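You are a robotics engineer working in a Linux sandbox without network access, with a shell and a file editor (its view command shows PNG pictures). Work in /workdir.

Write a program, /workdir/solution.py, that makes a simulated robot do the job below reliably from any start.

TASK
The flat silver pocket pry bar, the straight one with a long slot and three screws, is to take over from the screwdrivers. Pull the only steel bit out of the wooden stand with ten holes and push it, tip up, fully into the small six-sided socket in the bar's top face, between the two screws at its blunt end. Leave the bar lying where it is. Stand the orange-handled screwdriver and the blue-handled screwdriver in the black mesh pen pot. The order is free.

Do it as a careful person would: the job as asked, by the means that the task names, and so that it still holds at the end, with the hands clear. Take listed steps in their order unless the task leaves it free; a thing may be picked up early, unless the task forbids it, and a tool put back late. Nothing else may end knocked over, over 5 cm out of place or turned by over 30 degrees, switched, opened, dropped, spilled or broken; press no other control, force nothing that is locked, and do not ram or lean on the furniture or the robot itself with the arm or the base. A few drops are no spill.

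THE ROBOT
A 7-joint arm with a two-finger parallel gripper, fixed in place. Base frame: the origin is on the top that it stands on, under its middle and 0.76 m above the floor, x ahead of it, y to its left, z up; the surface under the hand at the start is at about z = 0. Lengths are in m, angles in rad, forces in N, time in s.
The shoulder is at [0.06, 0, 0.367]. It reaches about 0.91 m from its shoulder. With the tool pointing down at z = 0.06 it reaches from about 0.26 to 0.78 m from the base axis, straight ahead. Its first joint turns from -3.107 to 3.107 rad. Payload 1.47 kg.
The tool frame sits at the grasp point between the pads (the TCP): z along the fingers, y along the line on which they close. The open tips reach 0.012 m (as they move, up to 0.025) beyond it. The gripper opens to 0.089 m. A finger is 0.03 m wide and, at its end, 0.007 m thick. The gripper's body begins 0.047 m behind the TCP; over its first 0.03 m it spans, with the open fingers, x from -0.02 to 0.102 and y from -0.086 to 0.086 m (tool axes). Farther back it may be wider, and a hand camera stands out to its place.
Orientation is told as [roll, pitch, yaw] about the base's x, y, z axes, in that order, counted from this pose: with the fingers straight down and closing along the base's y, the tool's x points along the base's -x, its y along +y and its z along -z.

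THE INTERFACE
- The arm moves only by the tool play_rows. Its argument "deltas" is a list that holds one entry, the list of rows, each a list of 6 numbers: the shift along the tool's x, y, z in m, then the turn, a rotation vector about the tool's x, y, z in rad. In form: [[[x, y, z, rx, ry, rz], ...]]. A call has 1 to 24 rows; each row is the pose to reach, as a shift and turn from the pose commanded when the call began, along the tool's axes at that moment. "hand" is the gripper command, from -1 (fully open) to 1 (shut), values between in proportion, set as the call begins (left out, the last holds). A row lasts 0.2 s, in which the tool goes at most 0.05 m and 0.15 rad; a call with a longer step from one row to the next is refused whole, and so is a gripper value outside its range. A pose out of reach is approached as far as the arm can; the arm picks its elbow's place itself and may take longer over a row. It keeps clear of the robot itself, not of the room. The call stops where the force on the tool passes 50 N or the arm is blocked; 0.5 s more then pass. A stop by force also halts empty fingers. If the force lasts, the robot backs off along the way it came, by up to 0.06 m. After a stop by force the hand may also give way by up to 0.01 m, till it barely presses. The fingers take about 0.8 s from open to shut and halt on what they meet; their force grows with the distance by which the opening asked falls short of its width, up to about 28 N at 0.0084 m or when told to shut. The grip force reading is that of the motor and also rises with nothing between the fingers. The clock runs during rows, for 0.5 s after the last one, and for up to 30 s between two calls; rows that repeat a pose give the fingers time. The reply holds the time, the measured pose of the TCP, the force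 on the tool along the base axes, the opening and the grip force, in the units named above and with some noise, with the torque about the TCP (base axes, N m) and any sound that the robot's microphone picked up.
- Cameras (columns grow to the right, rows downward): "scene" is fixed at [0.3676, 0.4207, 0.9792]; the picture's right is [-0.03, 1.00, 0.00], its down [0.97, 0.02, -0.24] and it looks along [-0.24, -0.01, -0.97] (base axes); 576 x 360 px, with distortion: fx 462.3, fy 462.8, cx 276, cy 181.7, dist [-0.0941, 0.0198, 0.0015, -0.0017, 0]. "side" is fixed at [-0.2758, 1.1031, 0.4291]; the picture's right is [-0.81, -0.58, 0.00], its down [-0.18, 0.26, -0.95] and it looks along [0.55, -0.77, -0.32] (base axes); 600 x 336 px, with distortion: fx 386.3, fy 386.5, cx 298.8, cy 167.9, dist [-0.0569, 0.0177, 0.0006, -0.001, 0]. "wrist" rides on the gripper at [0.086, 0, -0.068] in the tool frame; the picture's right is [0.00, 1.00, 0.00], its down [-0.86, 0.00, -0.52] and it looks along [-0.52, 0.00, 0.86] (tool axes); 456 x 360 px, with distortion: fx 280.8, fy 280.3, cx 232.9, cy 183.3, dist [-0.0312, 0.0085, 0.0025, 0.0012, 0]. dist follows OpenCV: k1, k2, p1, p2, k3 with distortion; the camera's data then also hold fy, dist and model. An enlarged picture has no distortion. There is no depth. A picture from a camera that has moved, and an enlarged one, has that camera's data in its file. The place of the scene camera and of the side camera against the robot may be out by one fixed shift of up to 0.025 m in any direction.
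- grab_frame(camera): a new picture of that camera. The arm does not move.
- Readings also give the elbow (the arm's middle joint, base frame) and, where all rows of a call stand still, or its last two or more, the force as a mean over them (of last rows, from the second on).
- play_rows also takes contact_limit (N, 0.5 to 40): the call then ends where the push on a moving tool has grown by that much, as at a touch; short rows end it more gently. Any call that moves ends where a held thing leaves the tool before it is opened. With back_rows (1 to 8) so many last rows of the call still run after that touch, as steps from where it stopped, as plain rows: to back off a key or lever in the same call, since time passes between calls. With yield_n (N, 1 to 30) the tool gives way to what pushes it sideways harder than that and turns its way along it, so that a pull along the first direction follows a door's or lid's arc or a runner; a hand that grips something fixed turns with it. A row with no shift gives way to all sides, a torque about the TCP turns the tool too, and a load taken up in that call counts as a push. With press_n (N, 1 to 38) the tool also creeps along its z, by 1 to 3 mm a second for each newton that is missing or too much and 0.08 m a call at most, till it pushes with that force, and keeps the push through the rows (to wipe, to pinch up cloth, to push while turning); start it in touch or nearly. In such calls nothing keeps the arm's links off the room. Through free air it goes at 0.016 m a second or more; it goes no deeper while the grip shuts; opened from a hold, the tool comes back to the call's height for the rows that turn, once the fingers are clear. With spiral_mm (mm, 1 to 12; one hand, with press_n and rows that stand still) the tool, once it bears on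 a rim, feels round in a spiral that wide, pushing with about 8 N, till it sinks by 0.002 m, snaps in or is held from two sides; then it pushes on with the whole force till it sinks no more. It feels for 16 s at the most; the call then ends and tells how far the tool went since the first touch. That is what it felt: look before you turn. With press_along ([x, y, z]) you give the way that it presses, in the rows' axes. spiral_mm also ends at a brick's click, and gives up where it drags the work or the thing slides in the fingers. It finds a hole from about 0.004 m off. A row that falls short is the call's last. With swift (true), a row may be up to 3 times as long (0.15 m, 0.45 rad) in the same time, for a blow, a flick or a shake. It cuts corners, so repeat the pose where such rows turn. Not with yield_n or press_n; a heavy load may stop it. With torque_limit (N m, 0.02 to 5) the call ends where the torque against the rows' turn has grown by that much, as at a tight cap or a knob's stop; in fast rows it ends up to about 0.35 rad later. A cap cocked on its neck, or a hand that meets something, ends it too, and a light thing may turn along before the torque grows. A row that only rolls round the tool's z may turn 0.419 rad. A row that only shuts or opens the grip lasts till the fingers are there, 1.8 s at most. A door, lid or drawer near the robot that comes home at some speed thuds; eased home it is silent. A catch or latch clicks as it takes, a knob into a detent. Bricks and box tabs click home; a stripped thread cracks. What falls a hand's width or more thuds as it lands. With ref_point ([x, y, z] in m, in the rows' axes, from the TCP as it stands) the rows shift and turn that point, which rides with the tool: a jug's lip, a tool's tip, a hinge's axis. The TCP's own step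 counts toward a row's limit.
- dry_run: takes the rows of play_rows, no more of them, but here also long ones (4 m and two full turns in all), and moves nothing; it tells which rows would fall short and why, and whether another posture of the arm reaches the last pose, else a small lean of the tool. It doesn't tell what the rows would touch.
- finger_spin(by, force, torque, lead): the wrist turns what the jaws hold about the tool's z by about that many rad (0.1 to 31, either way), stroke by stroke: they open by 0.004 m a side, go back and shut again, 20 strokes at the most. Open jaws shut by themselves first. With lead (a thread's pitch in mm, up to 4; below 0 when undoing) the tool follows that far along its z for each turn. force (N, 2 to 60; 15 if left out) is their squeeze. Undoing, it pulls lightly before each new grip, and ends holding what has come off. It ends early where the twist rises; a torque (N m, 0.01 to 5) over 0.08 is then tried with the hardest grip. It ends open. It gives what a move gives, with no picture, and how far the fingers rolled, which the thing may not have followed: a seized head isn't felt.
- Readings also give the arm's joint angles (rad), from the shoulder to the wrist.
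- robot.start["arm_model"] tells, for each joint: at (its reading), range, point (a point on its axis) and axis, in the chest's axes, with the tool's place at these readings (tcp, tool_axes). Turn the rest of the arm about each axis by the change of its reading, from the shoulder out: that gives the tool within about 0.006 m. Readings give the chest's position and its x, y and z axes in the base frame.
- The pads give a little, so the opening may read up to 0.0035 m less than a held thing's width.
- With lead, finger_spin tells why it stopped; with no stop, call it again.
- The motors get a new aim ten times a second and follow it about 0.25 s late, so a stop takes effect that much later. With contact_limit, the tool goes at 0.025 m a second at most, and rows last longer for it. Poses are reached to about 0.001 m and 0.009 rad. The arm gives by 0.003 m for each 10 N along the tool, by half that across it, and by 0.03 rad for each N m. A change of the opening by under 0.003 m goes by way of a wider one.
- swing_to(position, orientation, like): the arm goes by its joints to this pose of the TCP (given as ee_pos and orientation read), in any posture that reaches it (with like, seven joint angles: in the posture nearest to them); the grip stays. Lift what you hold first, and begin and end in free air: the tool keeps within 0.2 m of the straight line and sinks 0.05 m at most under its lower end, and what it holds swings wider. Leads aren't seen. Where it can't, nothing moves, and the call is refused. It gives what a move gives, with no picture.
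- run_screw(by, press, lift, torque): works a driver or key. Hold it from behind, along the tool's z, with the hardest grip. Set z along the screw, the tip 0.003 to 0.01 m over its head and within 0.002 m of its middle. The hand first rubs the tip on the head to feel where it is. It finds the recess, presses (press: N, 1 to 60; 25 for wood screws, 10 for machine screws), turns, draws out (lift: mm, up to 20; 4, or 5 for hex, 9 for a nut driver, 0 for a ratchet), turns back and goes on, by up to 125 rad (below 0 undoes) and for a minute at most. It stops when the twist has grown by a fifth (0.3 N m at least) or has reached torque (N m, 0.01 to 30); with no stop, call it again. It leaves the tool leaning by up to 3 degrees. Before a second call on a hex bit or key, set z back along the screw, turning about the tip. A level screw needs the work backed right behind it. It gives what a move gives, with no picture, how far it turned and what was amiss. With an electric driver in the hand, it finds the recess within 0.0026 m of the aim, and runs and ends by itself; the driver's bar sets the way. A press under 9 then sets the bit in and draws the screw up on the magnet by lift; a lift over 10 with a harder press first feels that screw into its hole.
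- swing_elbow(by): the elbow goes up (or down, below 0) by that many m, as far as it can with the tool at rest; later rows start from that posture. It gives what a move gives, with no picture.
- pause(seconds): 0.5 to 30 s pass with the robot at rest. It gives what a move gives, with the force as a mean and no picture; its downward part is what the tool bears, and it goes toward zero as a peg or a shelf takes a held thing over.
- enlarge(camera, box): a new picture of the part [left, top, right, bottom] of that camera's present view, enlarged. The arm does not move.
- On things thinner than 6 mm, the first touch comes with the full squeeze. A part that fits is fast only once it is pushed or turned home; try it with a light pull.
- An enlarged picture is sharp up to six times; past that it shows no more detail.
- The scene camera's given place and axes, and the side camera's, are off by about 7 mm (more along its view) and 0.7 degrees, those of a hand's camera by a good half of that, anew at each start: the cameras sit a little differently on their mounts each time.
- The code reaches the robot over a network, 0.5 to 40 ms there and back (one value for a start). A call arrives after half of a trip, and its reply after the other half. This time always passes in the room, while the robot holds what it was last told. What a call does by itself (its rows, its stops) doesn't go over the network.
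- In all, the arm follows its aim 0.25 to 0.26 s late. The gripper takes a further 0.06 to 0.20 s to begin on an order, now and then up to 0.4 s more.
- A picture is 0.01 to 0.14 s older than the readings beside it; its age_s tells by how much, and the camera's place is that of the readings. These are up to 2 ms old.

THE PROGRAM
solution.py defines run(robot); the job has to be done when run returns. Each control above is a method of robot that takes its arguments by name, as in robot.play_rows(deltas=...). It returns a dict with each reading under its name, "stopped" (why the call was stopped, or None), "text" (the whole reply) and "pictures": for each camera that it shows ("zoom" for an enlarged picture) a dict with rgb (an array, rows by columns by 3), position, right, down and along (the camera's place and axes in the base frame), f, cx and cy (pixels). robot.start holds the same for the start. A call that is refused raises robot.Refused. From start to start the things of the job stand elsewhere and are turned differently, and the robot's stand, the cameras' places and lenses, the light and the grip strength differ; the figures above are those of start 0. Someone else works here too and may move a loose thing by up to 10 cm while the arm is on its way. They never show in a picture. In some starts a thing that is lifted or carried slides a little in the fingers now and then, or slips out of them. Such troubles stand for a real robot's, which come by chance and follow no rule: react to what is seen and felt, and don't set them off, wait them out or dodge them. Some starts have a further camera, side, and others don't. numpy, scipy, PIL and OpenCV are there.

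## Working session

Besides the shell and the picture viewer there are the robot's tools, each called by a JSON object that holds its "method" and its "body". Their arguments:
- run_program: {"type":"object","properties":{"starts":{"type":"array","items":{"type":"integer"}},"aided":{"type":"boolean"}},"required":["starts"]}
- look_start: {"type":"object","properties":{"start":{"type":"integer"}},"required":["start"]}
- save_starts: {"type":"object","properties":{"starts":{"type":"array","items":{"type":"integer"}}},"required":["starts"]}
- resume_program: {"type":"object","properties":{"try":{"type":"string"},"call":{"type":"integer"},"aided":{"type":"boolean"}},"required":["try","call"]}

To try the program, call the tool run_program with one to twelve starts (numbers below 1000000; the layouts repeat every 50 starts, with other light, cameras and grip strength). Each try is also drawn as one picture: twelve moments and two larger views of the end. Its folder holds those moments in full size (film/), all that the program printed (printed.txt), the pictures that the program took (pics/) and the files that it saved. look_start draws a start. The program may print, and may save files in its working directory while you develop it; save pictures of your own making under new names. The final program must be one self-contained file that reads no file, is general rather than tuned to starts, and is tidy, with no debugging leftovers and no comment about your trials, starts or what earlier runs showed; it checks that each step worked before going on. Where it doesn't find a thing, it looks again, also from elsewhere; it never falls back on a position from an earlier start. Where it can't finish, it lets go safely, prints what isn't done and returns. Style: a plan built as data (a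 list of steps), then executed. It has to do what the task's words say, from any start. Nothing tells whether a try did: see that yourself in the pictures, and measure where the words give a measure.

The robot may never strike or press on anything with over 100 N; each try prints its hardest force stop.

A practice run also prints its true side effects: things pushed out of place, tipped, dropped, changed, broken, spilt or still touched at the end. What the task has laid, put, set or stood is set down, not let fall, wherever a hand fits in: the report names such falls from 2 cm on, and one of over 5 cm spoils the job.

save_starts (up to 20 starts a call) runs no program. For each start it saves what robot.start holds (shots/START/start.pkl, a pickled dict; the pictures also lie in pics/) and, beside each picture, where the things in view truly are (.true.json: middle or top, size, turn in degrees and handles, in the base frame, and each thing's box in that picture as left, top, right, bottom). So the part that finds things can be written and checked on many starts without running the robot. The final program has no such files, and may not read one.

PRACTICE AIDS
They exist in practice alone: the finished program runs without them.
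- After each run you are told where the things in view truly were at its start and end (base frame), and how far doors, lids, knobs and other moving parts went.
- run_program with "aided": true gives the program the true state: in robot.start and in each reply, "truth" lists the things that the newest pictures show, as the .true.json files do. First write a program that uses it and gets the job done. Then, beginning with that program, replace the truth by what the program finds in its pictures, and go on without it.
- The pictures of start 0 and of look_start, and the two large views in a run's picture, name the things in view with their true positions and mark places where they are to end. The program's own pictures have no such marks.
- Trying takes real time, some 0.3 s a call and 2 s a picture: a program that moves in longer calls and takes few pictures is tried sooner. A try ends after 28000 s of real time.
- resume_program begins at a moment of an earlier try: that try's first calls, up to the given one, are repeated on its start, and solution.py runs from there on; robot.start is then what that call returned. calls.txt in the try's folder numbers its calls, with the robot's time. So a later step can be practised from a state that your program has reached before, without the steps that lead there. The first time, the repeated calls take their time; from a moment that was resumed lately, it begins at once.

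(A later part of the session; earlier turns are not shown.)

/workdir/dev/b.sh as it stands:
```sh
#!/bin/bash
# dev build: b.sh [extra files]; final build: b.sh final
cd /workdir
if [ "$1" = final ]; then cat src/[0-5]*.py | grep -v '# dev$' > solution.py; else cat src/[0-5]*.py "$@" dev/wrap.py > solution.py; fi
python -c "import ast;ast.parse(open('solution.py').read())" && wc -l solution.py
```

View /workdir/runs/040_start71/film.png

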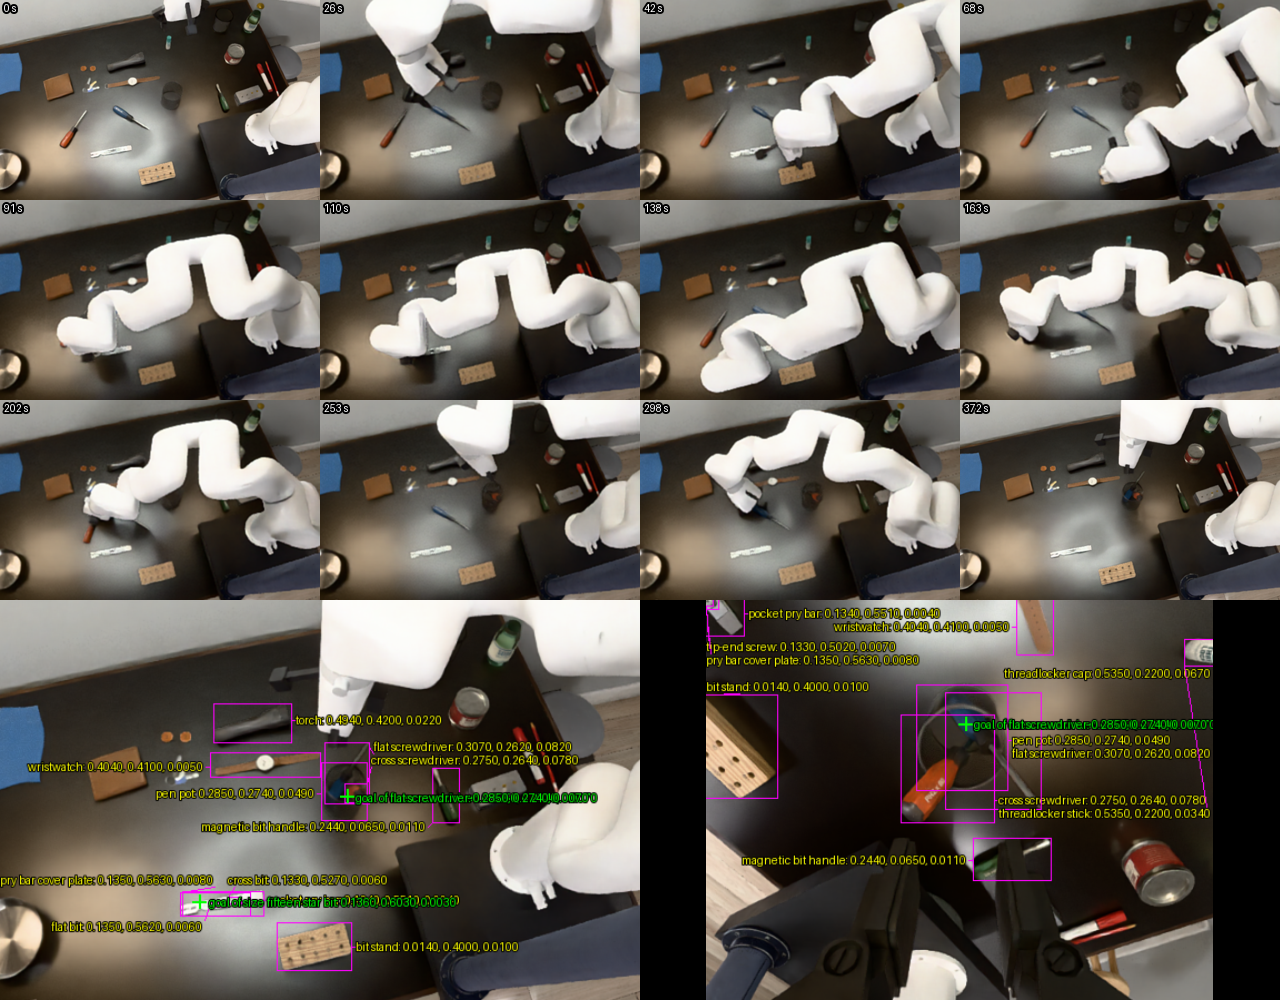

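```bash
cd /workdir && cat src/50_job.py src/55_plan.py
```

```text
class Job:
    """The actions and checks that the plan is made of."""

    def __init__(self, robot):
        self.arm, self.things = Arm(robot), {}
        self.planner = Planner(self.arm, self.things)
        self.eyes = Eyes(self.arm, self.planner)
        self.hand = Hand(self.arm, self.planner, self.eyes)
        self.found, self.calibrated = False, False
        self.home = None        # where the socket was before the bit dragged the bar

    # ---- getting ready

    def find_things(self):
        try:
            self.eyes.survey([name for name in SHAPES if name not in self.things])
            self.found = True
        finally:
            self.mark_area()

    def mark_area(self):
        """The table between the things of the job is taken to be free of clutter."""
        if self.things:
            ends = np.vstack([SHAPES[name].extent(T, 0.015) for name, T in self.things.items() if name in SHAPES])
            self.planner.area = ConvexHull(ends[:, :2]).equations

    def things_found(self):
        return self.found

    def calibrate(self):
        self.eyes.calibrate()
        self.mark_area()
        self.calibrated = True

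    def camera_calibrated(self):
        return self.calibrated

    # ---- the bit

    def find_bit(self):
        """The bit is where it was last seen, in the stand, or else somewhere near where it left the fingers."""
        self.arm.grip(UPRIGHT_BIT_GRIP.opening)
        self.eyes.inspect("bar", distance=0.25)
        near = self.hand.left_at.get("bit", self.eyes.middle())
        for name in {"lying bit", "upright bit"} & set(self.things):
            near = self.things[name][:3, 3]
            with suppress(Snag):
                return self.sight_bit(name)
        if not (self.find_bit_in_stand() or self.eyes.comb(near)):
            raise Snag("the bit is not to be seen")

    def sight_bit(self, name):
        if not self.eyes.sight_bit(name, self.things.pop(name)) or name not in self.things:
            raise Snag("the bit is not where it was")

    def stand_bit_up(self):
        """If the bit lies, pick it up from above and turn the hand level to stand it on the stand's top."""
        if "lying bit" in self.things:
            self.hand.fetch("lying bit", self.sight_bit)
            stance = self.hand.set_down(*bit_stances(self.things["stand"]), margin=0.001, comfort=0.008)
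            foot = ends_of("lying bit", stance)[0]
            self.hand.release("upright bit", level(foot, STAND_TOP, bearing(stance[:3, 1]) + np.pi / 2))
            self.arm.rise(0.06)
            self.sight_bit("upright bit")

    def find_bit_in_stand(self):
        self.eyes.inspect("stand", distance=0.19, slant=0.42)
        _, clear, holes = self.eyes.holes()
        for hole in holes[np.argsort(clear)[:2]]:
            score, star = self.eyes.star(hole + (BIT_LENGTH - BIT_SUNK) * UP, 0.0015)
            if score > 0.38:
                self.things["upright bit"] = shifted(star, -BIT_LENGTH * UP)
                return True
        return False

    def take_bit(self):
        """Grip the upright bit across its flats, and lift it."""
        for _ in range(3):
            bit = self.things.pop("upright bit")
            paths = [approach(spun(bit, k * np.pi / 3) @ UPRIGHT_BIT_GRIP.pose) for k in range(6)]
            index = self.planner.go(paths, np.zeros(6), UPRIGHT_BIT_GRIP.opening, "the bit", without=("stand", "bar"))
            self.hand.descend(paths[index][1])
            score, star = self.eyes.star(carry(bit, BIT_LENGTH * UP))
            if score < 0.3:
                raise Snag("the bit is not where it was")
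            yaw = self.arm.yaw
            twist = wrap(bearing(star[:3, 0]) - yaw, np.pi / 3)
            self.things["upright bit"] = bit = level(star[:3, 3], bit[2, 3], yaw + twist)
            if abs(twist) < 0.15:
                break
            self.arm.rise(0.03)
        target = bit @ UPRIGHT_BIT_GRIP.pose
        self.hand.descend(shifted(target, 0.003 * UP))
        self.arm.aim(FINGER_REACH * UP, bit[:3, 3], 0.0005)
        if self.arm.touch(shifted(self.arm.pose, (target[2, 3] - 0.0005 - self.arm.pose[2, 3]) * UP)):
            self.arm.rise(0.0006)
        self.hand.hold("upright bit", UPRIGHT_BIT_GRIP)
        self.arm.rest()
        tip, _ = self.held_bit(self.eyes.shoot(carry(self.arm.pose @ self.hand.held.pose, ring(0.015, BIT_LENGTH, 4))))
        if tip is not None:
            self.hand.note(self.hand.held._replace(pose=frame(tip[:3, 3] + BIT_LENGTH * UP, [-1, 0, 0], -UP)))
        self.arm.rise(0.012, 0.003)
        self.arm.rise(0.045 - carry(self.arm.pose, self.hand.held.pose[:3, 3])[2], 0.008)
        self.hand.check()

    def held_bit(self, view):
        """The pose of the held bit's tip, if it is seen, and the place of its foot, in the tool frame."""
        tool = self.arm.pose
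        expected = tool @ self.hand.held.pose @ pose(BIT_LENGTH * UP, np.eye(3))
        score, tip = STAR.search(view, expected, 0.007, 0.0001)[0]
        seen = score > 0.28 and np.linalg.norm((tip - expected)[:3, 3]) < 0.003
        below = tool @ pose(carry(np.linalg.inv(tool), tip[:3, 3]) + BIT_LENGTH * UP, np.diag([1.0, -1, -1]))
        clear, foot = FOOT.search(view, below, 0.0012, 0.0001)[0]
        tip, foot = np.linalg.inv(tool) @ tip, carry(np.linalg.inv(tool), (foot if clear > 0.3 else below)[:3, 3])
        log('held bit %.2f %.2f' % (score, clear), mm(tip[:3, 3]), mm(foot), 'phase %.1f' % np.degrees(wrap(bearing(tip[:3, 0]), np.pi / 3)))  # dev
        return tip if seen else None, foot

    def go_to_socket(self):
        """Carry the bit over the socket; gives the way, in the bar's frame, in which it is to slide into it."""
        bar, foot = self.things["bar"], self.hand.held.pose[:3, 3]
        mouth, paths, costs, ways = carry(bar, SOCKET), [], [], []
        stages = (0.036, 0), (0.018, 0), (0.005, ENTRY_TILT), (SOCKET_FLOOR - BAR_TOP, 0)
        for (sixths, cost), side in product(SLIDE_WAYS.items(), (-1, 1)):
            way = heading(sixths * np.pi / 3)
            ahead = bar[:3, :3] @ way
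            yaw = bearing(ahead) + side * np.pi / 2
            paths.append([bit_pose(mouth + height * UP, foot, yaw, ahead, tilt) for height, tilt in stages])
            costs.append(cost)
            ways.append(way)
        return ways[self.planner.go(paths, costs, self.arm.opening, "the socket", without=("bar",))]

    def sight_socket(self, way):
        """Look at the bit just over the socket; gives the socket's pose, the bit's foot and the tool's yaw for it."""
        bar, inside = self.things["bar"], self.hand.held.pose
        yaw = self.arm.yaw
        yaw += wrap(bearing(bar[:3, :3] @ way) + np.pi / 2 - yaw, np.pi)
        self.hand.descend(bit_pose(carry(bar, SOCKET) + 0.018 * UP, inside[:3, 3], yaw))
        self.arm.rest()
        self.hand.check()
        view = self.eyes.shoot(np.vstack([carry(bar, SOCKET + ring(0.02, 0, 8)),
                                          carry(self.arm.pose @ inside, ring(0.005, BIT_LENGTH, 4))]))
        tip, foot = self.held_bit(view)
        if tip is None or np.linalg.norm((tip[:3, 3] - inside[:3, 3])[:2]) > 0.0012:
            raise Snag("the bit has shifted in the fingers")
        socket = self.eyes.socket(view)
        if socket is None:
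            return None, foot, yaw
        twist = wrap(bearing((self.arm.pose @ tip)[:3, 0]) - self.arm.yaw, np.pi / 3)
        yaw += wrap(bearing(socket[:3, :3] @ way) + np.pi / 2 - yaw, np.pi)
        return socket, foot, yaw - (twist if abs(twist) > 0.08 else 0)

    def insert_bit(self):
        way = self.go_to_socket()
        for _ in range(5):
            self.hand.check()
            socket, foot, yaw = self.sight_socket(way)
            if socket is None:
                self.arm.rise(0.03)
                self.eyes.inspect("bar", distance=0.22)
                way = self.go_to_socket()
                continue
            if self.home is None or np.linalg.norm(socket[:3, 3] - self.home) > 0.03:
                self.home = socket[:3, 3]
            if self.slide_in(socket[:3, 3], socket[:3, :3] @ way, foot, yaw):
                return self.hand.release("bar", shifted(self.things["bar"], self.home - socket[:3, 3]))
            self.arm.rise(0.008, 0.002)
        raise Snag("the bit did not go into the socket")

    def slide_in(self, mouth, ahead, foot, yaw):
        """Slide the tilted bit along the bar till its foot's edge drops into the socket, right it and push it home."""
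        side, start = np.cross(UP, ahead), mouth - 0.0028 * ahead

        def depth():
            return mouth[2] - carry(self.arm.pose, foot)[2]

        def glide(shift, rotation, force, rows=12):
            R = self.arm.pose[:3, :3]
            self.arm.play([np.r_[shift @ R, rotation @ R] * (i + 1) / rows for i in range(rows)],
                          press_n=force, press_along=(-UP @ R).tolist(), ref_point=foot.tolist())
            log('RES glide', mm(np.array([ahead, side, UP]) @ (carry(self.arm.pose, foot) - mouth)), np.round(rotation, 2), force)  # dev
            self.hand.check()

        self.arm.reach(bit_pose(start + 0.008 * UP, foot, yaw, ahead, ENTRY_TILT), 0.005)
        self.arm.reach(bit_pose(start + 0.003 * UP, foot, yaw, ahead, ENTRY_TILT), 0.003)
        self.arm.aim(foot, start, 0.0005, 5)
        self.arm.touch(shifted(self.arm.pose, -0.004 * UP), 0.0005, 1.5)
        log('RES touch', mm(np.array([ahead, side, UP]) @ (carry(self.arm.pose, foot) - mouth)), 'cos %.1f' % (ahead @ self.things['bar'][:3, 0]))  # dev
        if depth() < -0.003:
            raise Snag("the bit has shifted in the fingers")
        glide(0.0045 * ahead, 0 * side, 1, 24)
        for _ in range(2):
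            if depth() < 0.0005:
                glide(0.0015 * ahead, 0 * side, 1)
        for _ in range(3):
            glide((0.0006 if depth() < 0.002 else 0) * ahead, -ENTRY_TILT / 3 * side, 2)
        for twist in (0.06, -0.12, 0.06):
            if 0.0005 < depth() < 0.004:
                glide(0 * ahead, twist * UP, 4, 8)
        if depth() < 0.0015:
            return False
        for force in (12, 12, 16):
            glide(0 * ahead, 0 * side, force, 10)
            if depth() < 0.005:
                return False
            self.arm.play(np.zeros((4, 6)), press_n=1)
            glide((self.home - carry(self.arm.pose, foot)) * FLAT, 0 * side, 1)
            if self.bit_is_fast():
                break
        return True

    def bit_is_fast(self):
        """Grip the bit anew and pull lightly: if it is fast, the hand bears some of the bar's weight."""
        self.arm.grip(UPRIGHT_BIT_GRIP.opening)
        unloaded, seat = self.arm.rest(1.5), self.arm.pose
        self.arm.grip(0)
        self.arm.rise(0.003, 0.0005)
        pull = (unloaded - self.arm.rest(1.5))[2]
        log('RES pull %.2f' % pull, mm((self.arm.pose - seat)[:3, 3]))  # dev
        self.arm.move(seat, 0.0005)
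        return pull > 0.5

    def bit_offset(self):
        """How far the bit's tip is seen, at a slant, from where it is when the bit is fully in the socket."""
        self.arm.grip(0.03)
        bar = self.eyes.inspect("bar", distance=0.22)
        paths = [[upright(carry(bar, SOCKET) + 0.07 * UP, bearing(bar[:3, 0]) + side * np.pi / 2 + skew)]
                 for skew in (0, -0.6, 0.6) for side in (-1, 1)]
        self.planner.go(paths, [0, 0, 1, 1, 1, 1], self.arm.opening, "the socket")
        self.arm.rest()
        view = self.eyes.shoot(carry(bar, SOCKET + np.vstack([ring(0.022, 0, 8), ring(0.006, BIT_LENGTH, 4)])))
        socket = self.eyes.socket(view)
        if socket is None:
            return np.inf
        tip = level(socket[:3, 3], SOCKET_FLOOR + BIT_LENGTH)
        score, star = STAR.search(view, tip, 0.005, 0.00012)[0]
        log('RES seated %.2f' % score, mm((star - tip)[:3, 3] @ self.arm.pose[:3, :3]), _T.get('size fifteen star bit', {}).get('foot_top_z'))  # dev
        return np.linalg.norm((star - tip)[:3, 3]) if score > 0.35 else np.inf

    def press_bit(self):
        """Push on the bit's tip with a finger tip, from above the socket."""
        finger, mouth = np.array([0, 0.004, FINGER_REACH]), carry(self.things["bar"], SOCKET)
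        self.arm.grip(0)
        self.arm.aim(finger, mouth, 0.001)
        if self.arm.touch(shifted(self.arm.pose, (0.024 - carry(self.arm.pose, finger)[2]) * UP), 0.002):
            self.arm.play(np.zeros((8, 6)), press_n=12)
        self.arm.rise(0.04, 0.008)

    def bit_seated(self):
        """Whether the bit is fully in the socket; one that stands proud is first pushed home."""
        offset = self.bit_offset() if "bit" in self.hand.left_at else np.inf
        if SEATED < offset < 0.006:
            self.press_bit()
            offset = self.bit_offset()
        return offset <= SEATED

    # ---- the screwdrivers

    def sight_driver(self, name):
        self.eyes.inspect(name, distance=0.27)

    def potted(self):
        return {name: self.things[name + " in pot"] for name in COLOURS if name + " in pot" in self.things}

    def sight_pot(self, **how):
        """Look at the pot and at whatever stands in it."""
        self.eyes.inspect("pot", **how)
        for name, before in self.potted().items():
            if not self.eyes.in_pot(name):
                self.things[name + " in pot"] = before

    def take_driver(self, name):
        self.sight_pot()
        self.sight_driver(name)
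        self.hand.fetch(name, self.sight_driver)

    def stand_driver(self, name):
        """Lower the held screwdriver into the pot, tip first, till it stands on the floor."""
        for _ in range(3):
            pot = self.things["pot"]
            paths, costs = pot_paths(pot, self.hand.held.pose, self.potted().values())
            index = self.planner.go(paths, costs, self.hand.held.grip.opening, "the pot", margin=0.001, comfort=0.006)
            self.hand.check()
            if self.eyes.shows(RIM, pot, 0.25):
                break
            self.sight_pot(aside=0.35)
        else:
            raise Snag("the pot is not to be seen clearly")
        _, raised, entry, *_, end = paths[index]
        log('RES pot way', np.round(end[:3, 2], 2), [np.round(T[:3, 0], 2) for T in self.potted().values()], '%.2f' % costs[index])  # dev
        self.arm.reach(raised, 0.015)
        self.arm.reach(entry, 0.015)
        self.hand.check()
        self.arm.touch(shifted(end, 0.012 * UP), 0.005, 3.0)
        if self.arm.pose[2, 3] > end[2, 3] + 0.03:
            raise Snag("the %s screwdriver met something on its way into the pot" % name)
        self.arm.touch(shifted(self.arm.pose, (end[2, 3] - 0.012 - self.arm.pose[2, 3]) * UP), 0.001, 2.0)
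        log('RES floor', mm(self.arm.pose[:3, 3] - end[:3, 3]), 'elev %.0f' % np.degrees(np.arcsin(-end[2, 2])))  # dev
        self.hand.check()
        if abs(self.arm.pose[2, 3] - end[2, 3]) > POT_FLOOR / 2 and not self.eyes.shows(RIM, pot, 0.2, 0.015):
            raise Snag("the pot is not where it was")
        self.hand.release(name + " in pot", end @ self.hand.held.pose)

    def driver_stands(self, name):
        if name not in self.hand.left_at or not self.eyes.in_pot(name):
            return False
        self.things.pop(name, None)
        return True

    def withdraw(self):
        """Take the hand well clear of the work."""
        self.arm.rise(max(0.0, 0.26 - self.arm.pose[2, 3]))


PLAN = [
    Step("find the things",
         actions=[Job.find_things], check=Job.things_found, needed=True),
    Step("calibrate the wrist camera",
         actions=[Job.calibrate], check=Job.camera_calibrated, needed=True),
    Step("seat the bit in the pry bar's socket",
         actions=[Job.find_bit, Job.stand_bit_up, Job.take_bit, Job.insert_bit], check=Job.bit_seated),
    Step("stand the orange screwdriver in the pot",
         actions=[Job.take_driver, Job.stand_driver], check=Job.driver_stands, subject=("orange",)),
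    Step("stand the blue screwdriver in the pot",
         actions=[Job.take_driver, Job.stand_driver], check=Job.driver_stands, subject=("blue",)),
]
TRIES = 3       # of a step, before the other steps get their turn
ROUNDS = 4


def perform(job, step, actions):
    """Run actions of a step and give the last one's result; after a snag the hand is emptied and drawn clear."""
    try:
        return [action(job, *step.subject) for action in actions][-1]
    except Exception as snag:
        log('RES ERROR', __import__('traceback').format_exc()) if not isinstance(snag, Snag) else 0  # dev
        print("%s: %s" % (step.title, snag))
        with suppress(Exception):
            job.hand.recover()
        return False


def attempt(job, step):
    """Do a step till its check holds; tells whether it does."""
    for _ in range(TRIES):
        perform(job, step, step.actions)
        if perform(job, step, [step.check]):
            return True
    return False


def run(robot):
    job = Job(robot)
    undone = PLAN
    for _ in range(ROUNDS):
        for step in undone:
            if not attempt(job, step) and step.needed:
                break
        undone = [step for step in PLAN if not perform(job, step, [step.check])]
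        if not undone:
            break
    job.withdraw()
    for step in undone:
        print("Not done: %s" % step.title)
```

```bash
cd /workdir && dev/b.sh final && wc -l solution.py && awk 'length>120' solution.py | wc -l; grep -n 'log(\|_T\b\|mm(\|# dev' solution.py; python dev/unused.py; sed -n 1,420p solution.py
```

```text
1570 solution.py
1570 solution.py
0
unused []
attrs set()
share outer/undefined {'spread', 'hue', 'saturation'}
measure outer/undefined {'front', 'opening', 'self'}
misfit outer/undefined {'clear', 'rays', 'start', 'given'}
depth outer/undefined {'foot', 'mouth', 'self'}
glide outer/undefined {'self', 'foot'}
"""Seat the steel bit in the pry bar's socket and stand the two screwdrivers in the pen pot.

Things are found by matching their outlines in top-down maps made from the cameras' pictures: roughly with
the scene camera, then closely with the wrist camera. Hand poses are chosen from many candidates by reach
and clearance. The job is the list of steps in PLAN; every step is checked and, if need be, done again.
Lengths are in m, angles in rad, forces in N.
"""
from contextlib import suppress
from itertools import product
from typing import NamedTuple

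import cv2
import numpy as np
from scipy.optimize import least_squares
from scipy.spatial import ConvexHull
from scipy.spatial.distance import cdist
from scipy.spatial.transform import Rotation

# The hand and the arm.
FULL_OPEN = 0.089
FINGER_REACH = 0.025        # finger tips beyond the TCP, with the jaws nearly shut
FINGER_HALF_WIDTH = 0.015
FINGER_THICKNESS = 0.007
STRETCHED = 0.5             # elbow angle below which the arm counts as fully stretched

# The things of the job.
STAND_TOP = 0.019
STAND_HOLES = np.array([(0.024 * i, y, 0.0) for i in range(-2, 3) for y in (0.013, -0.013)])
BIT_LENGTH = 0.025
BIT_RADIUS = 0.0032         # to its flats
BIT_ENDS = {"lying bit": np.outer([-0.5, 0.5], [BIT_LENGTH, 0, 0]),     # its foot and its tip, in its own frame
            "upright bit": np.outer([0, 1], [0, 0, BIT_LENGTH])}
BIT_SUNK = 0.009            # depth of the stand's holes
BIT_OUT = 0.0096            # how far the held bit's foot stands out beyond the finger tips
BAR_TOP = 0.0095
SOCKET = np.array([0.053, 0.0, 0.0])
SOCKET_MOUTH = 0.0075       # across flats
SOCKET_FLOOR = 0.0028
SEATED = 0.001              # how far a seated bit's tip may be seen from its place
DRIVER_AXIS = 0.0115        # height of a lying screwdriver's axis
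DRIVER_TIP = 0.086          # from its middle
DRIVER_PROFILE = np.array([(-0.086, 0.008), (-0.081, 0.0125), (-0.033, 0.0128), (-0.017, 0.0092), (-0.007, 0.009),
                           (0.002, 0.011), (0.006, 0.011), (0.0061, 0.003), (0.086, 0.003)])
POT_HEIGHT = 0.098
POT_RADIUS = 0.04
POT_FLOOR = 0.006


class Grip(NamedTuple):
    """A way to take a thing."""
    pose: np.ndarray        # the tool in the thing's frame
    opening: float          # before the fingers shut
    widths: tuple           # the range of the opening once they have the thing


class Hold(NamedTuple):
    """Grips of one kind."""
    grips: list
    margin: float           # their least gap to other things
    part: object = None     # the shape that has to show before the hand goes down


class Held(NamedTuple):
    """What is in the hand."""
    name: str
    pose: np.ndarray        # in the tool frame
    grip: Grip


class Step(NamedTuple):
    """A part of the job: the actions that do it and the check that it is done."""
    title: str
    actions: list
    check: object
    subject: tuple = ()     # passed to the actions and the check
    needed: bool = False    # by the steps after it


class Snag(Exception):
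    """Something did not work out as intended; the step may be tried again."""


UP = np.array([0.0, 0.0, 1.0])
FLAT = np.array([1.0, 1.0, 0.0])       # as a factor, keeps the level part of a vector
TOOL_DOWN = np.diag([-1.0, 1.0, -1.0])


def unit(v):
    return v / np.linalg.norm(v, axis=-1, keepdims=True)


def heading(angle):
    """Level unit vector(s) at an angle from the base's x."""
    return np.stack([np.cos(angle), np.sin(angle), np.zeros_like(angle)], -1)


def bearing(v):
    return np.arctan2(v[..., 1], v[..., 0])


def wrap(angle, period=2 * np.pi):
    return (angle + period / 2) % period - period / 2


def turn(axis, angle):
    return Rotation.from_rotvec(np.asarray(axis) * np.asarray(angle)[..., None]).as_matrix()


def pose(position, axes):
    T = np.eye(4)
    T[:3, :3], T[:3, 3] = axes, position
    return T


def frame(position, x, z):
    return pose(position, np.c_[x, np.cross(z, x), z])


def shifted(T, by):
    return pose(T[:3, 3] + by, T[:3, :3])


def carry(T, points):
    """Points given in the frame(s) T, expressed in the frame that T is given in."""
    return np.asarray(points) @ np.swapaxes(T[..., :3, :3], -1, -2) + (T[..., None, :3, 3] if T.ndim > 2 else T[:3, 3])


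def level(position, z, yaw=0.0):
    """A thing's frame, flat at a height."""
    return pose([position[0], position[1], z], turn(UP, yaw))


def spun(T, angle):
    """A frame turned about its own z."""
    return T @ pose(np.zeros(3), turn(UP, angle))


def onto_level(origin, through, z):
    """Where the lines from an origin through points meet a height."""
    return origin + (through - origin) * (z - origin[..., 2:]) / (through - origin)[..., 2:]


def upright(position, yaw):
    """Tool pose with the fingers straight down."""
    return pose(position, turn(UP, yaw) @ TOOL_DOWN)


class Kinematics:
    """Batched forward and inverse kinematics, built from the robot's own arm model."""

    def __init__(self, start):
        model = start["arm_model"]
        chest = pose(start["chest position"], np.array(start["chest axes"]).T)
        self.zero = np.array(model["at"])
        self.low, self.high = np.array(model["range"]).T
        self.points = carry(chest, model["point"])
        self.axes = unit(np.array(model["axis"]) @ chest[:3, :3].T)
        self.tool = chest @ pose(model["tcp"], Rotation.from_matrix(np.array(model["tool_axes"]).T).as_matrix())
        self.shoulder = self.points[1]

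    def forward(self, q):
        """Tool poses, joint points and joint axes for joint angles of shape (n, 7)."""
        R, p = np.tile(np.eye(3), (len(q), 1, 1)), np.zeros((len(q), 3))
        points, axes = [], []
        for j in range(7):
            points.append(R @ self.points[j] + p)
            axes.append(R @ self.axes[j])
            R = R @ turn(self.axes[j], q[:, j] - self.zero[j])
            p = points[j] - R @ self.points[j]
        T = np.tile(np.eye(4), (len(q), 1, 1))
        T[:, :3, :3], T[:, :3, 3] = R @ self.tool[:3, :3], R @ self.tool[:3, 3] + p
        return T, np.stack(points, 1), np.stack(axes, 1)

    def solve(self, targets, q=None, rounds=30):
        """Joint angles for tool poses (n, 4, 4) and whether each is met; elbow up unless seeds are given."""
        fresh = q is None
        if fresh:
            q = np.tile([0.0, 0.5, 0.0, 1.7, 0.0, 0.9, 0.0], (len(targets), 1))
            q[:, 0] = bearing(targets[:, :3, 3] - 0.2 * targets[:, :3, 2] - self.shoulder)
            spin = np.swapaxes(self.forward(q)[0][:, :3, :3], 1, 2) @ targets[:, :3, :3]
            q[:, 6] = np.arctan2(spin[:, 1, 0] - spin[:, 0, 1], spin[:, 0, 0] + spin[:, 1, 1])
        for i in range(rounds + 1):
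            T, points, axes = self.forward(q)
            twist = Rotation.from_matrix(targets[:, :3, :3] @ np.swapaxes(T[:, :3, :3], 1, 2)).as_rotvec()
            error = np.c_[targets[:, :3, 3] - T[:, :3, 3], 0.3 * twist]
            if i == rounds:
                break
            J = np.swapaxes(np.concatenate([np.cross(axes, T[:, None, :3, 3] - points), 0.3 * axes], 2), 1, 2)
            inverse = np.swapaxes(J, 1, 2) @ np.linalg.inv(J @ np.swapaxes(J, 1, 2) + 3e-4 * np.eye(6))
            drift = np.zeros_like(q)
            if fresh and i < rounds - 8:
                drift[:, [2, 4]] = -q[:, [2, 4]] * [0.25, 0.1]
            step = drift + (inverse @ (error - (J @ drift[..., None])[..., 0])[..., None])[..., 0]
            q = q + step / np.maximum(1, np.abs(step).max(1, keepdims=True) / 0.4)
            if fresh:
                q[:, 6] = wrap(q[:, 6])
            q[:, :6] = np.clip(q[:, :6], self.low[:6] + 0.05, self.high[:6] - 0.05)
            q[:, 3] = np.maximum(q[:, 3], STRETCHED)
        inside = (q[:, 6] > self.low[6] + 0.1) & (q[:, 6] < self.high[6] - 0.1)
        return q, inside & (np.linalg.norm(error, axis=1) < 0.001)


class Arm:
    """The robot's controls, in terms of tool poses in the base frame."""

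    def __init__(self, robot):
        self.robot = robot
        self.model = Kinematics(robot.start)
        self.bias = np.zeros(3)     # from the position readings to the wrist camera's account of the same place
        self.note(robot.start)

    def note(self, reply):
        self.reply = reply
        axes = Rotation.from_euler("xyz", reply["orientation"]).as_matrix() @ TOOL_DOWN
        self.pose = pose(reply["ee_pos"] + self.bias, axes)
        self.yaw = bearing(-axes[:, 0])
        self.joints = np.array(reply["joint angles"])
        self.opening = reply["opening"]

    def play(self, rows, **options):
        self.note(self.robot.play_rows(deltas=[np.asarray(rows, float).tolist()], **options))

    def offset(self, target):
        relative = np.linalg.inv(self.pose) @ target
        return np.r_[relative[:3, 3], Rotation.from_matrix(relative[:3, :3]).as_rotvec()]

    def move(self, target, step=0.02, **options):
        """Straight to a pose, by rows of at most `step`; tells whether the move was stopped."""
        for _ in range(8):
            whole = self.offset(target)
            count = int(max(np.linalg.norm(whole[:3]) / step, np.linalg.norm(whole[3:]) / 0.1)) + 1
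            self.play([whole * (i + 1) / count for i in range(min(count, 24))], **options)
            if self.reply["stopped"] or count <= 24:
                break
        return bool(self.reply["stopped"])

    def reach(self, target, step=0.02, **options):
        """A move that has to arrive."""
        self.move(target, step, **options)
        if np.linalg.norm(self.offset(target)[:3]) > 0.005:
            raise Snag("a move ended short: %s" % (self.reply["stopped"] or "out of reach"))

    def touch(self, target, step=0.001, force=2.5):
        """Feel toward a pose; tells whether something was touched."""
        return self.move(target, step, contact_limit=force)

    def aim(self, point, goal, within, tries=10):
        """Bring a point that rides with the tool over a goal; as the joints move in steps, it may take a few tries."""
        for _ in range(tries):
            miss = (goal - carry(self.pose, point)) * FLAT
            if np.linalg.norm(miss) < within:
                return
            self.play([np.r_[miss @ self.pose[:3, :3], 0, 0, 0]] * 2)

    def rise(self, by, step=0.02):
        self.move(shifted(self.pose, by * UP), step)

    def grip(self, width):
        self.play(np.zeros((3, 6)), hand=float(np.clip(1 - 2 * width / FULL_OPEN, -1, 1)))
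        if width > 0 and abs(self.opening - width) > 0.004 or width <= 0:
            self.play(np.zeros((3, 6)))

    def rest(self, seconds=0.5):
        """Stand still; gives the mean force on the tool."""
        self.note(self.robot.pause(seconds=seconds))
        return np.array(self.reply.get("mean force", self.reply["wrist_force"]))

    def can_follow(self, poses):
        reply = self.robot.dry_run(deltas=[[self.offset(T).tolist() for T in poses]])
        return "would fall short" not in reply["text"]

    def swing(self, joints):
        """By the joints to a posture, in pieces short enough to keep the tool near a straight line."""
        start = self.joints
        pieces = int(np.abs((joints - start) * [1, 1, 1, 1, 0.7, 0.7, 0.3]).max() / 0.9) + 1
        for i in range(pieces):
            q = start + (joints - start) * (i + 1) / pieces
            T = self.model.forward(q[None])[0][0]
            angles = Rotation.from_matrix(T[:3, :3] @ TOOL_DOWN).as_euler("xyz")
            self.note(self.robot.swing_to(position=T[:3, 3].tolist(), orientation=angles.tolist(), like=q.tolist()))
            if self.reply["stopped"]:
                raise Snag("a swing was stopped: %s" % self.reply["stopped"])


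def balls(points, radius):
    points = np.atleast_2d(points)
    return np.c_[points, np.broadcast_to(radius, len(points))]


def placed(T, spheres):
    return np.c_[carry(T, spheres[:, :3]), spheres[:, 3]]


def ring(radius, z, count):
    return heading(np.linspace(0, 2 * np.pi, count, endpoint=False)) * radius + z * UP


def hand_balls(opening):
    """The hand as spheres in the tool frame: (fingers, everything behind them)."""
    y = opening / 2
    fingers = [(x, s * (y + r), z, r) for s in (-1, 1) for x in (-0.011, 0, 0.011)
               for z, r in ((0.021, 0.004), (0.01, 0.005), (-0.003, 0.006), (-0.016, 0.007))]
    links = [(0, s * out, z, r) for s in (-1, 1)
             for out, z, r in ((y + 0.014, -0.028, 0.016), (0.7 * y + 0.038, -0.055, 0.019))]
    palm = [(x, s * out, z, r) for s in (-1, 1) for x, out, z, r in (
        (0, 0.009, -0.066, 0.025), (0, 0.03, -0.068, 0.026), (0, 0.024, -0.1, 0.032), (0, 0.016, -0.135, 0.039),
        (0, 0.045, -0.168, 0.014), (-0.047, 0.011, -0.091, 0.012), (-0.047, 0.011, -0.112, 0.012))]
    wrist = [(0, 0, -0.175, 0.042), (0, 0, -0.215, 0.042), (0, 0, -0.26, 0.045)]
    camera = [(0.092, 0, -0.081, 0.023), (0.06, 0, -0.108, 0.014)]
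    return np.array(fingers), np.array(links + palm + wrist + camera)


DRIVER_BALLS = np.array([(x, 0, 0, np.interp(x, *DRIVER_PROFILE.T)) for x in np.linspace(-0.078, 0.083, 15)])
BULK = {        # the things as spheres in their own frames
    "stand": balls(list(product(np.linspace(-0.057, 0.057, 13), np.linspace(-0.021, 0.021, 4), [-0.008])), 0.009),
    "bar": np.vstack([balls([(x, 0, -0.005) for x in np.linspace(-0.07, 0.07, 13)], 0.009),
                      balls(SOCKET + 0.013 * UP, 0.006)]),
    "pot": balls(np.vstack([ring(POT_RADIUS - 0.002, z, 28) for z in np.arange(-0.002, -0.09, -0.012)]), 0.002),
    "upright bit": balls([(0, 0, z) for z in (0.004, 0.012, 0.021)], 0.004),
    "lying bit": balls([(x, 0, 0) for x in (-0.0045, 0.0015, 0.0085)], 0.004),
    **{name: DRIVER_BALLS for name in ("orange", "blue", "orange in pot", "blue in pot")},
}
MOUNT = np.vstack([     # the robot's own foot plate, post and first link
    balls([(x, y, 0.05) for x in np.linspace(-0.09, 0.09, 5) for y in np.linspace(-0.09, 0.17, 6)], 0.06),
    balls([(-0.105, 0.17, z) for z in np.arange(0.1, 0.95, 0.05)], 0.045),
    balls([(0.06, 0.0, z) for z in (0.15, 0.22, 0.29, 0.36)], 0.075),
])


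def awkwardness(q):
    """How far postures come toward the joints' limits and away from a plain, elbow-up stance."""
    beyond = [0.8 - q[:, 3], q[:, 3] - 2.7, np.abs(q[:, 6]) - 2.7, np.abs(q[:, 5] - 0.9) - 0.9]
    return np.maximum(beyond, 0).sum(0) + 0.2 * np.abs(q[:, 2]) + 0.1 * np.abs(q[:, 4])


class Planner:
    """Chooses among hand paths by reach and clearance, and takes the arm to their starts."""

    def __init__(self, arm, things):
        self.arm, self.things = arm, things
        self.load = np.zeros((0, 4))                # what the hand holds, as spheres in the tool frame
        self.area = np.array([[0.0, 0.0, 1.0]])     # half-planes round the part of the table that is free of clutter

    def outside(self, points):
        """How far points lie outside the work area, which also takes in the table right round the loose things."""
        flat = points[..., :2]
        loose = [carry(T, BULK[name][:, :3]) for name, T in self.things.items() if name in RESTING]
        away = cdist(flat.reshape(-1, 2), np.vstack(loose)[:, :2]).min(1).reshape(flat.shape[:-1]) if loose else np.inf
        return np.minimum((flat @ self.area[:, :2].T + self.area[:, 2]).max(-1), away - 0.03)

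    def obstacles(self, without=()):
        return np.vstack([MOUNT] + [placed(T, BULK[name]) for name, T in self.things.items() if name not in without])

    def clearance(self, q, opening, without=(), floor=-1.0):
        """Least gap for each posture: to the known things and to any clutter round the work area.

        Where a `floor` is given, the fingers and their load may come down to it instead.
        """
        T, points, _ = self.arm.model.forward(q)
        fingers, body = hand_balls(opening)
        front = np.vstack([fingers, self.load])
        forearm = [points[:, 3] + (points[:, 5] - points[:, 3]) * t for t in (0.4, 0.7, 1.0)]
        centres = np.concatenate([carry(T, front[:, :3]), carry(T, body[:, :3]), np.stack(forearm, 1)], 1)
        radii = np.r_[front[:, 3], body[:, 3], [0.055] * 3]
        lowest = np.clip(0.006 + 0.6 * self.outside(centres), 0.0, 0.09)
        if floor is not None:
            lowest[:, :len(front)] = floor
        gaps = centres[..., 2] - radii - lowest
        others = self.obstacles(without)
        for i in range(len(radii)):
            gaps[:, i] = np.minimum(gaps[:, i], (cdist(centres[:, i], others[:, :3]) - others[:, 3]).min(1) - radii[i])
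        return gaps.min(1)

    def rank(self, paths, costs, opening, without=(), margin=0.003, comfort=0.02, floor=-1.0):
        """(total cost, index, first posture) of the paths that can be followed, best first."""
        if not len(paths):
            return []
        paths, costs = np.array(paths), np.array(costs, float)
        alive = np.arange(len(paths))
        gap, strain = np.full(len(paths), comfort), np.zeros(len(paths))
        q = first = None
        for k in range(paths.shape[1]):
            if not len(alive):
                return []
            before = q
            q, good = self.arm.model.solve(paths[alive, k], q, 30 if q is None else 10)
            first = q if first is None else first
            for posture in [q] if before is None else [q, (q + before) / 2]:
                gap[alive] = np.minimum(gap[alive], self.clearance(posture, opening, without, floor))
            strain[alive] = np.maximum(strain[alive], awkwardness(q))
            good &= gap[alive] > margin
            alive, q = alive[good], q[good]
        total = (costs[alive] + 1.5 * strain[alive] + 2 * (1 - gap[alive] / comfort)
                 + 0.06 * np.linalg.norm(first[alive] - self.arm.joints, axis=1))
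        return [(total[i], alive[i], first[alive[i]]) for i in np.argsort(total)]

    def route(self, goal):
        """Postures on the way to a goal: direct if that is clear, else with the arm lifted about its shoulder."""
        start, opening = self.arm.joints, self.arm.opening
        lift = np.array([0, -1.0, 0, 0, 0, 0, 0])
        front = np.vstack([hand_balls(opening)[0], self.load])

        def measure(way):
            """The tool's places, its least height, its gaps to the known things and its least gap to any clutter."""
            T = self.arm.model.forward(way)[0]
            return (T[:, :3, 3], (carry(T, front[:, :3])[..., 2] - front[:, 3]).min(),
                    self.clearance(way, opening), self.clearance(way, opening, floor=None).min())

        ends, end_height, end_gaps, end_room = measure(np.array([start, goal]))
        lifts = sorted(product((0, 0.08, 0.16, 0.3, 0.5), repeat=2), key=lambda ab: sum(ab) + np.count_nonzero(ab))
        for widening, (a, b) in product((0.15, 0.0), lifts):     # gaps should widen with the distance from the ends
            stops = [start + a * lift] * (a > 0) + [goal + b * lift] * (b > 0) + [goal]
            way = np.vstack([np.linspace(p, q, 16) for p, q in zip([start] + stops, stops)])
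            places, height, gaps, room = measure(way)
            needed = np.minimum(0.02, (end_gaps - 0.002 + widening * cdist(places, ends)).min(1))
            if height > min(0.07, end_height - 0.01) and np.all(gaps > needed) and room > min(0.02, end_room - 0.002):
                return stops
        return None

    def go(self, paths, costs, opening, what, **limits):
```

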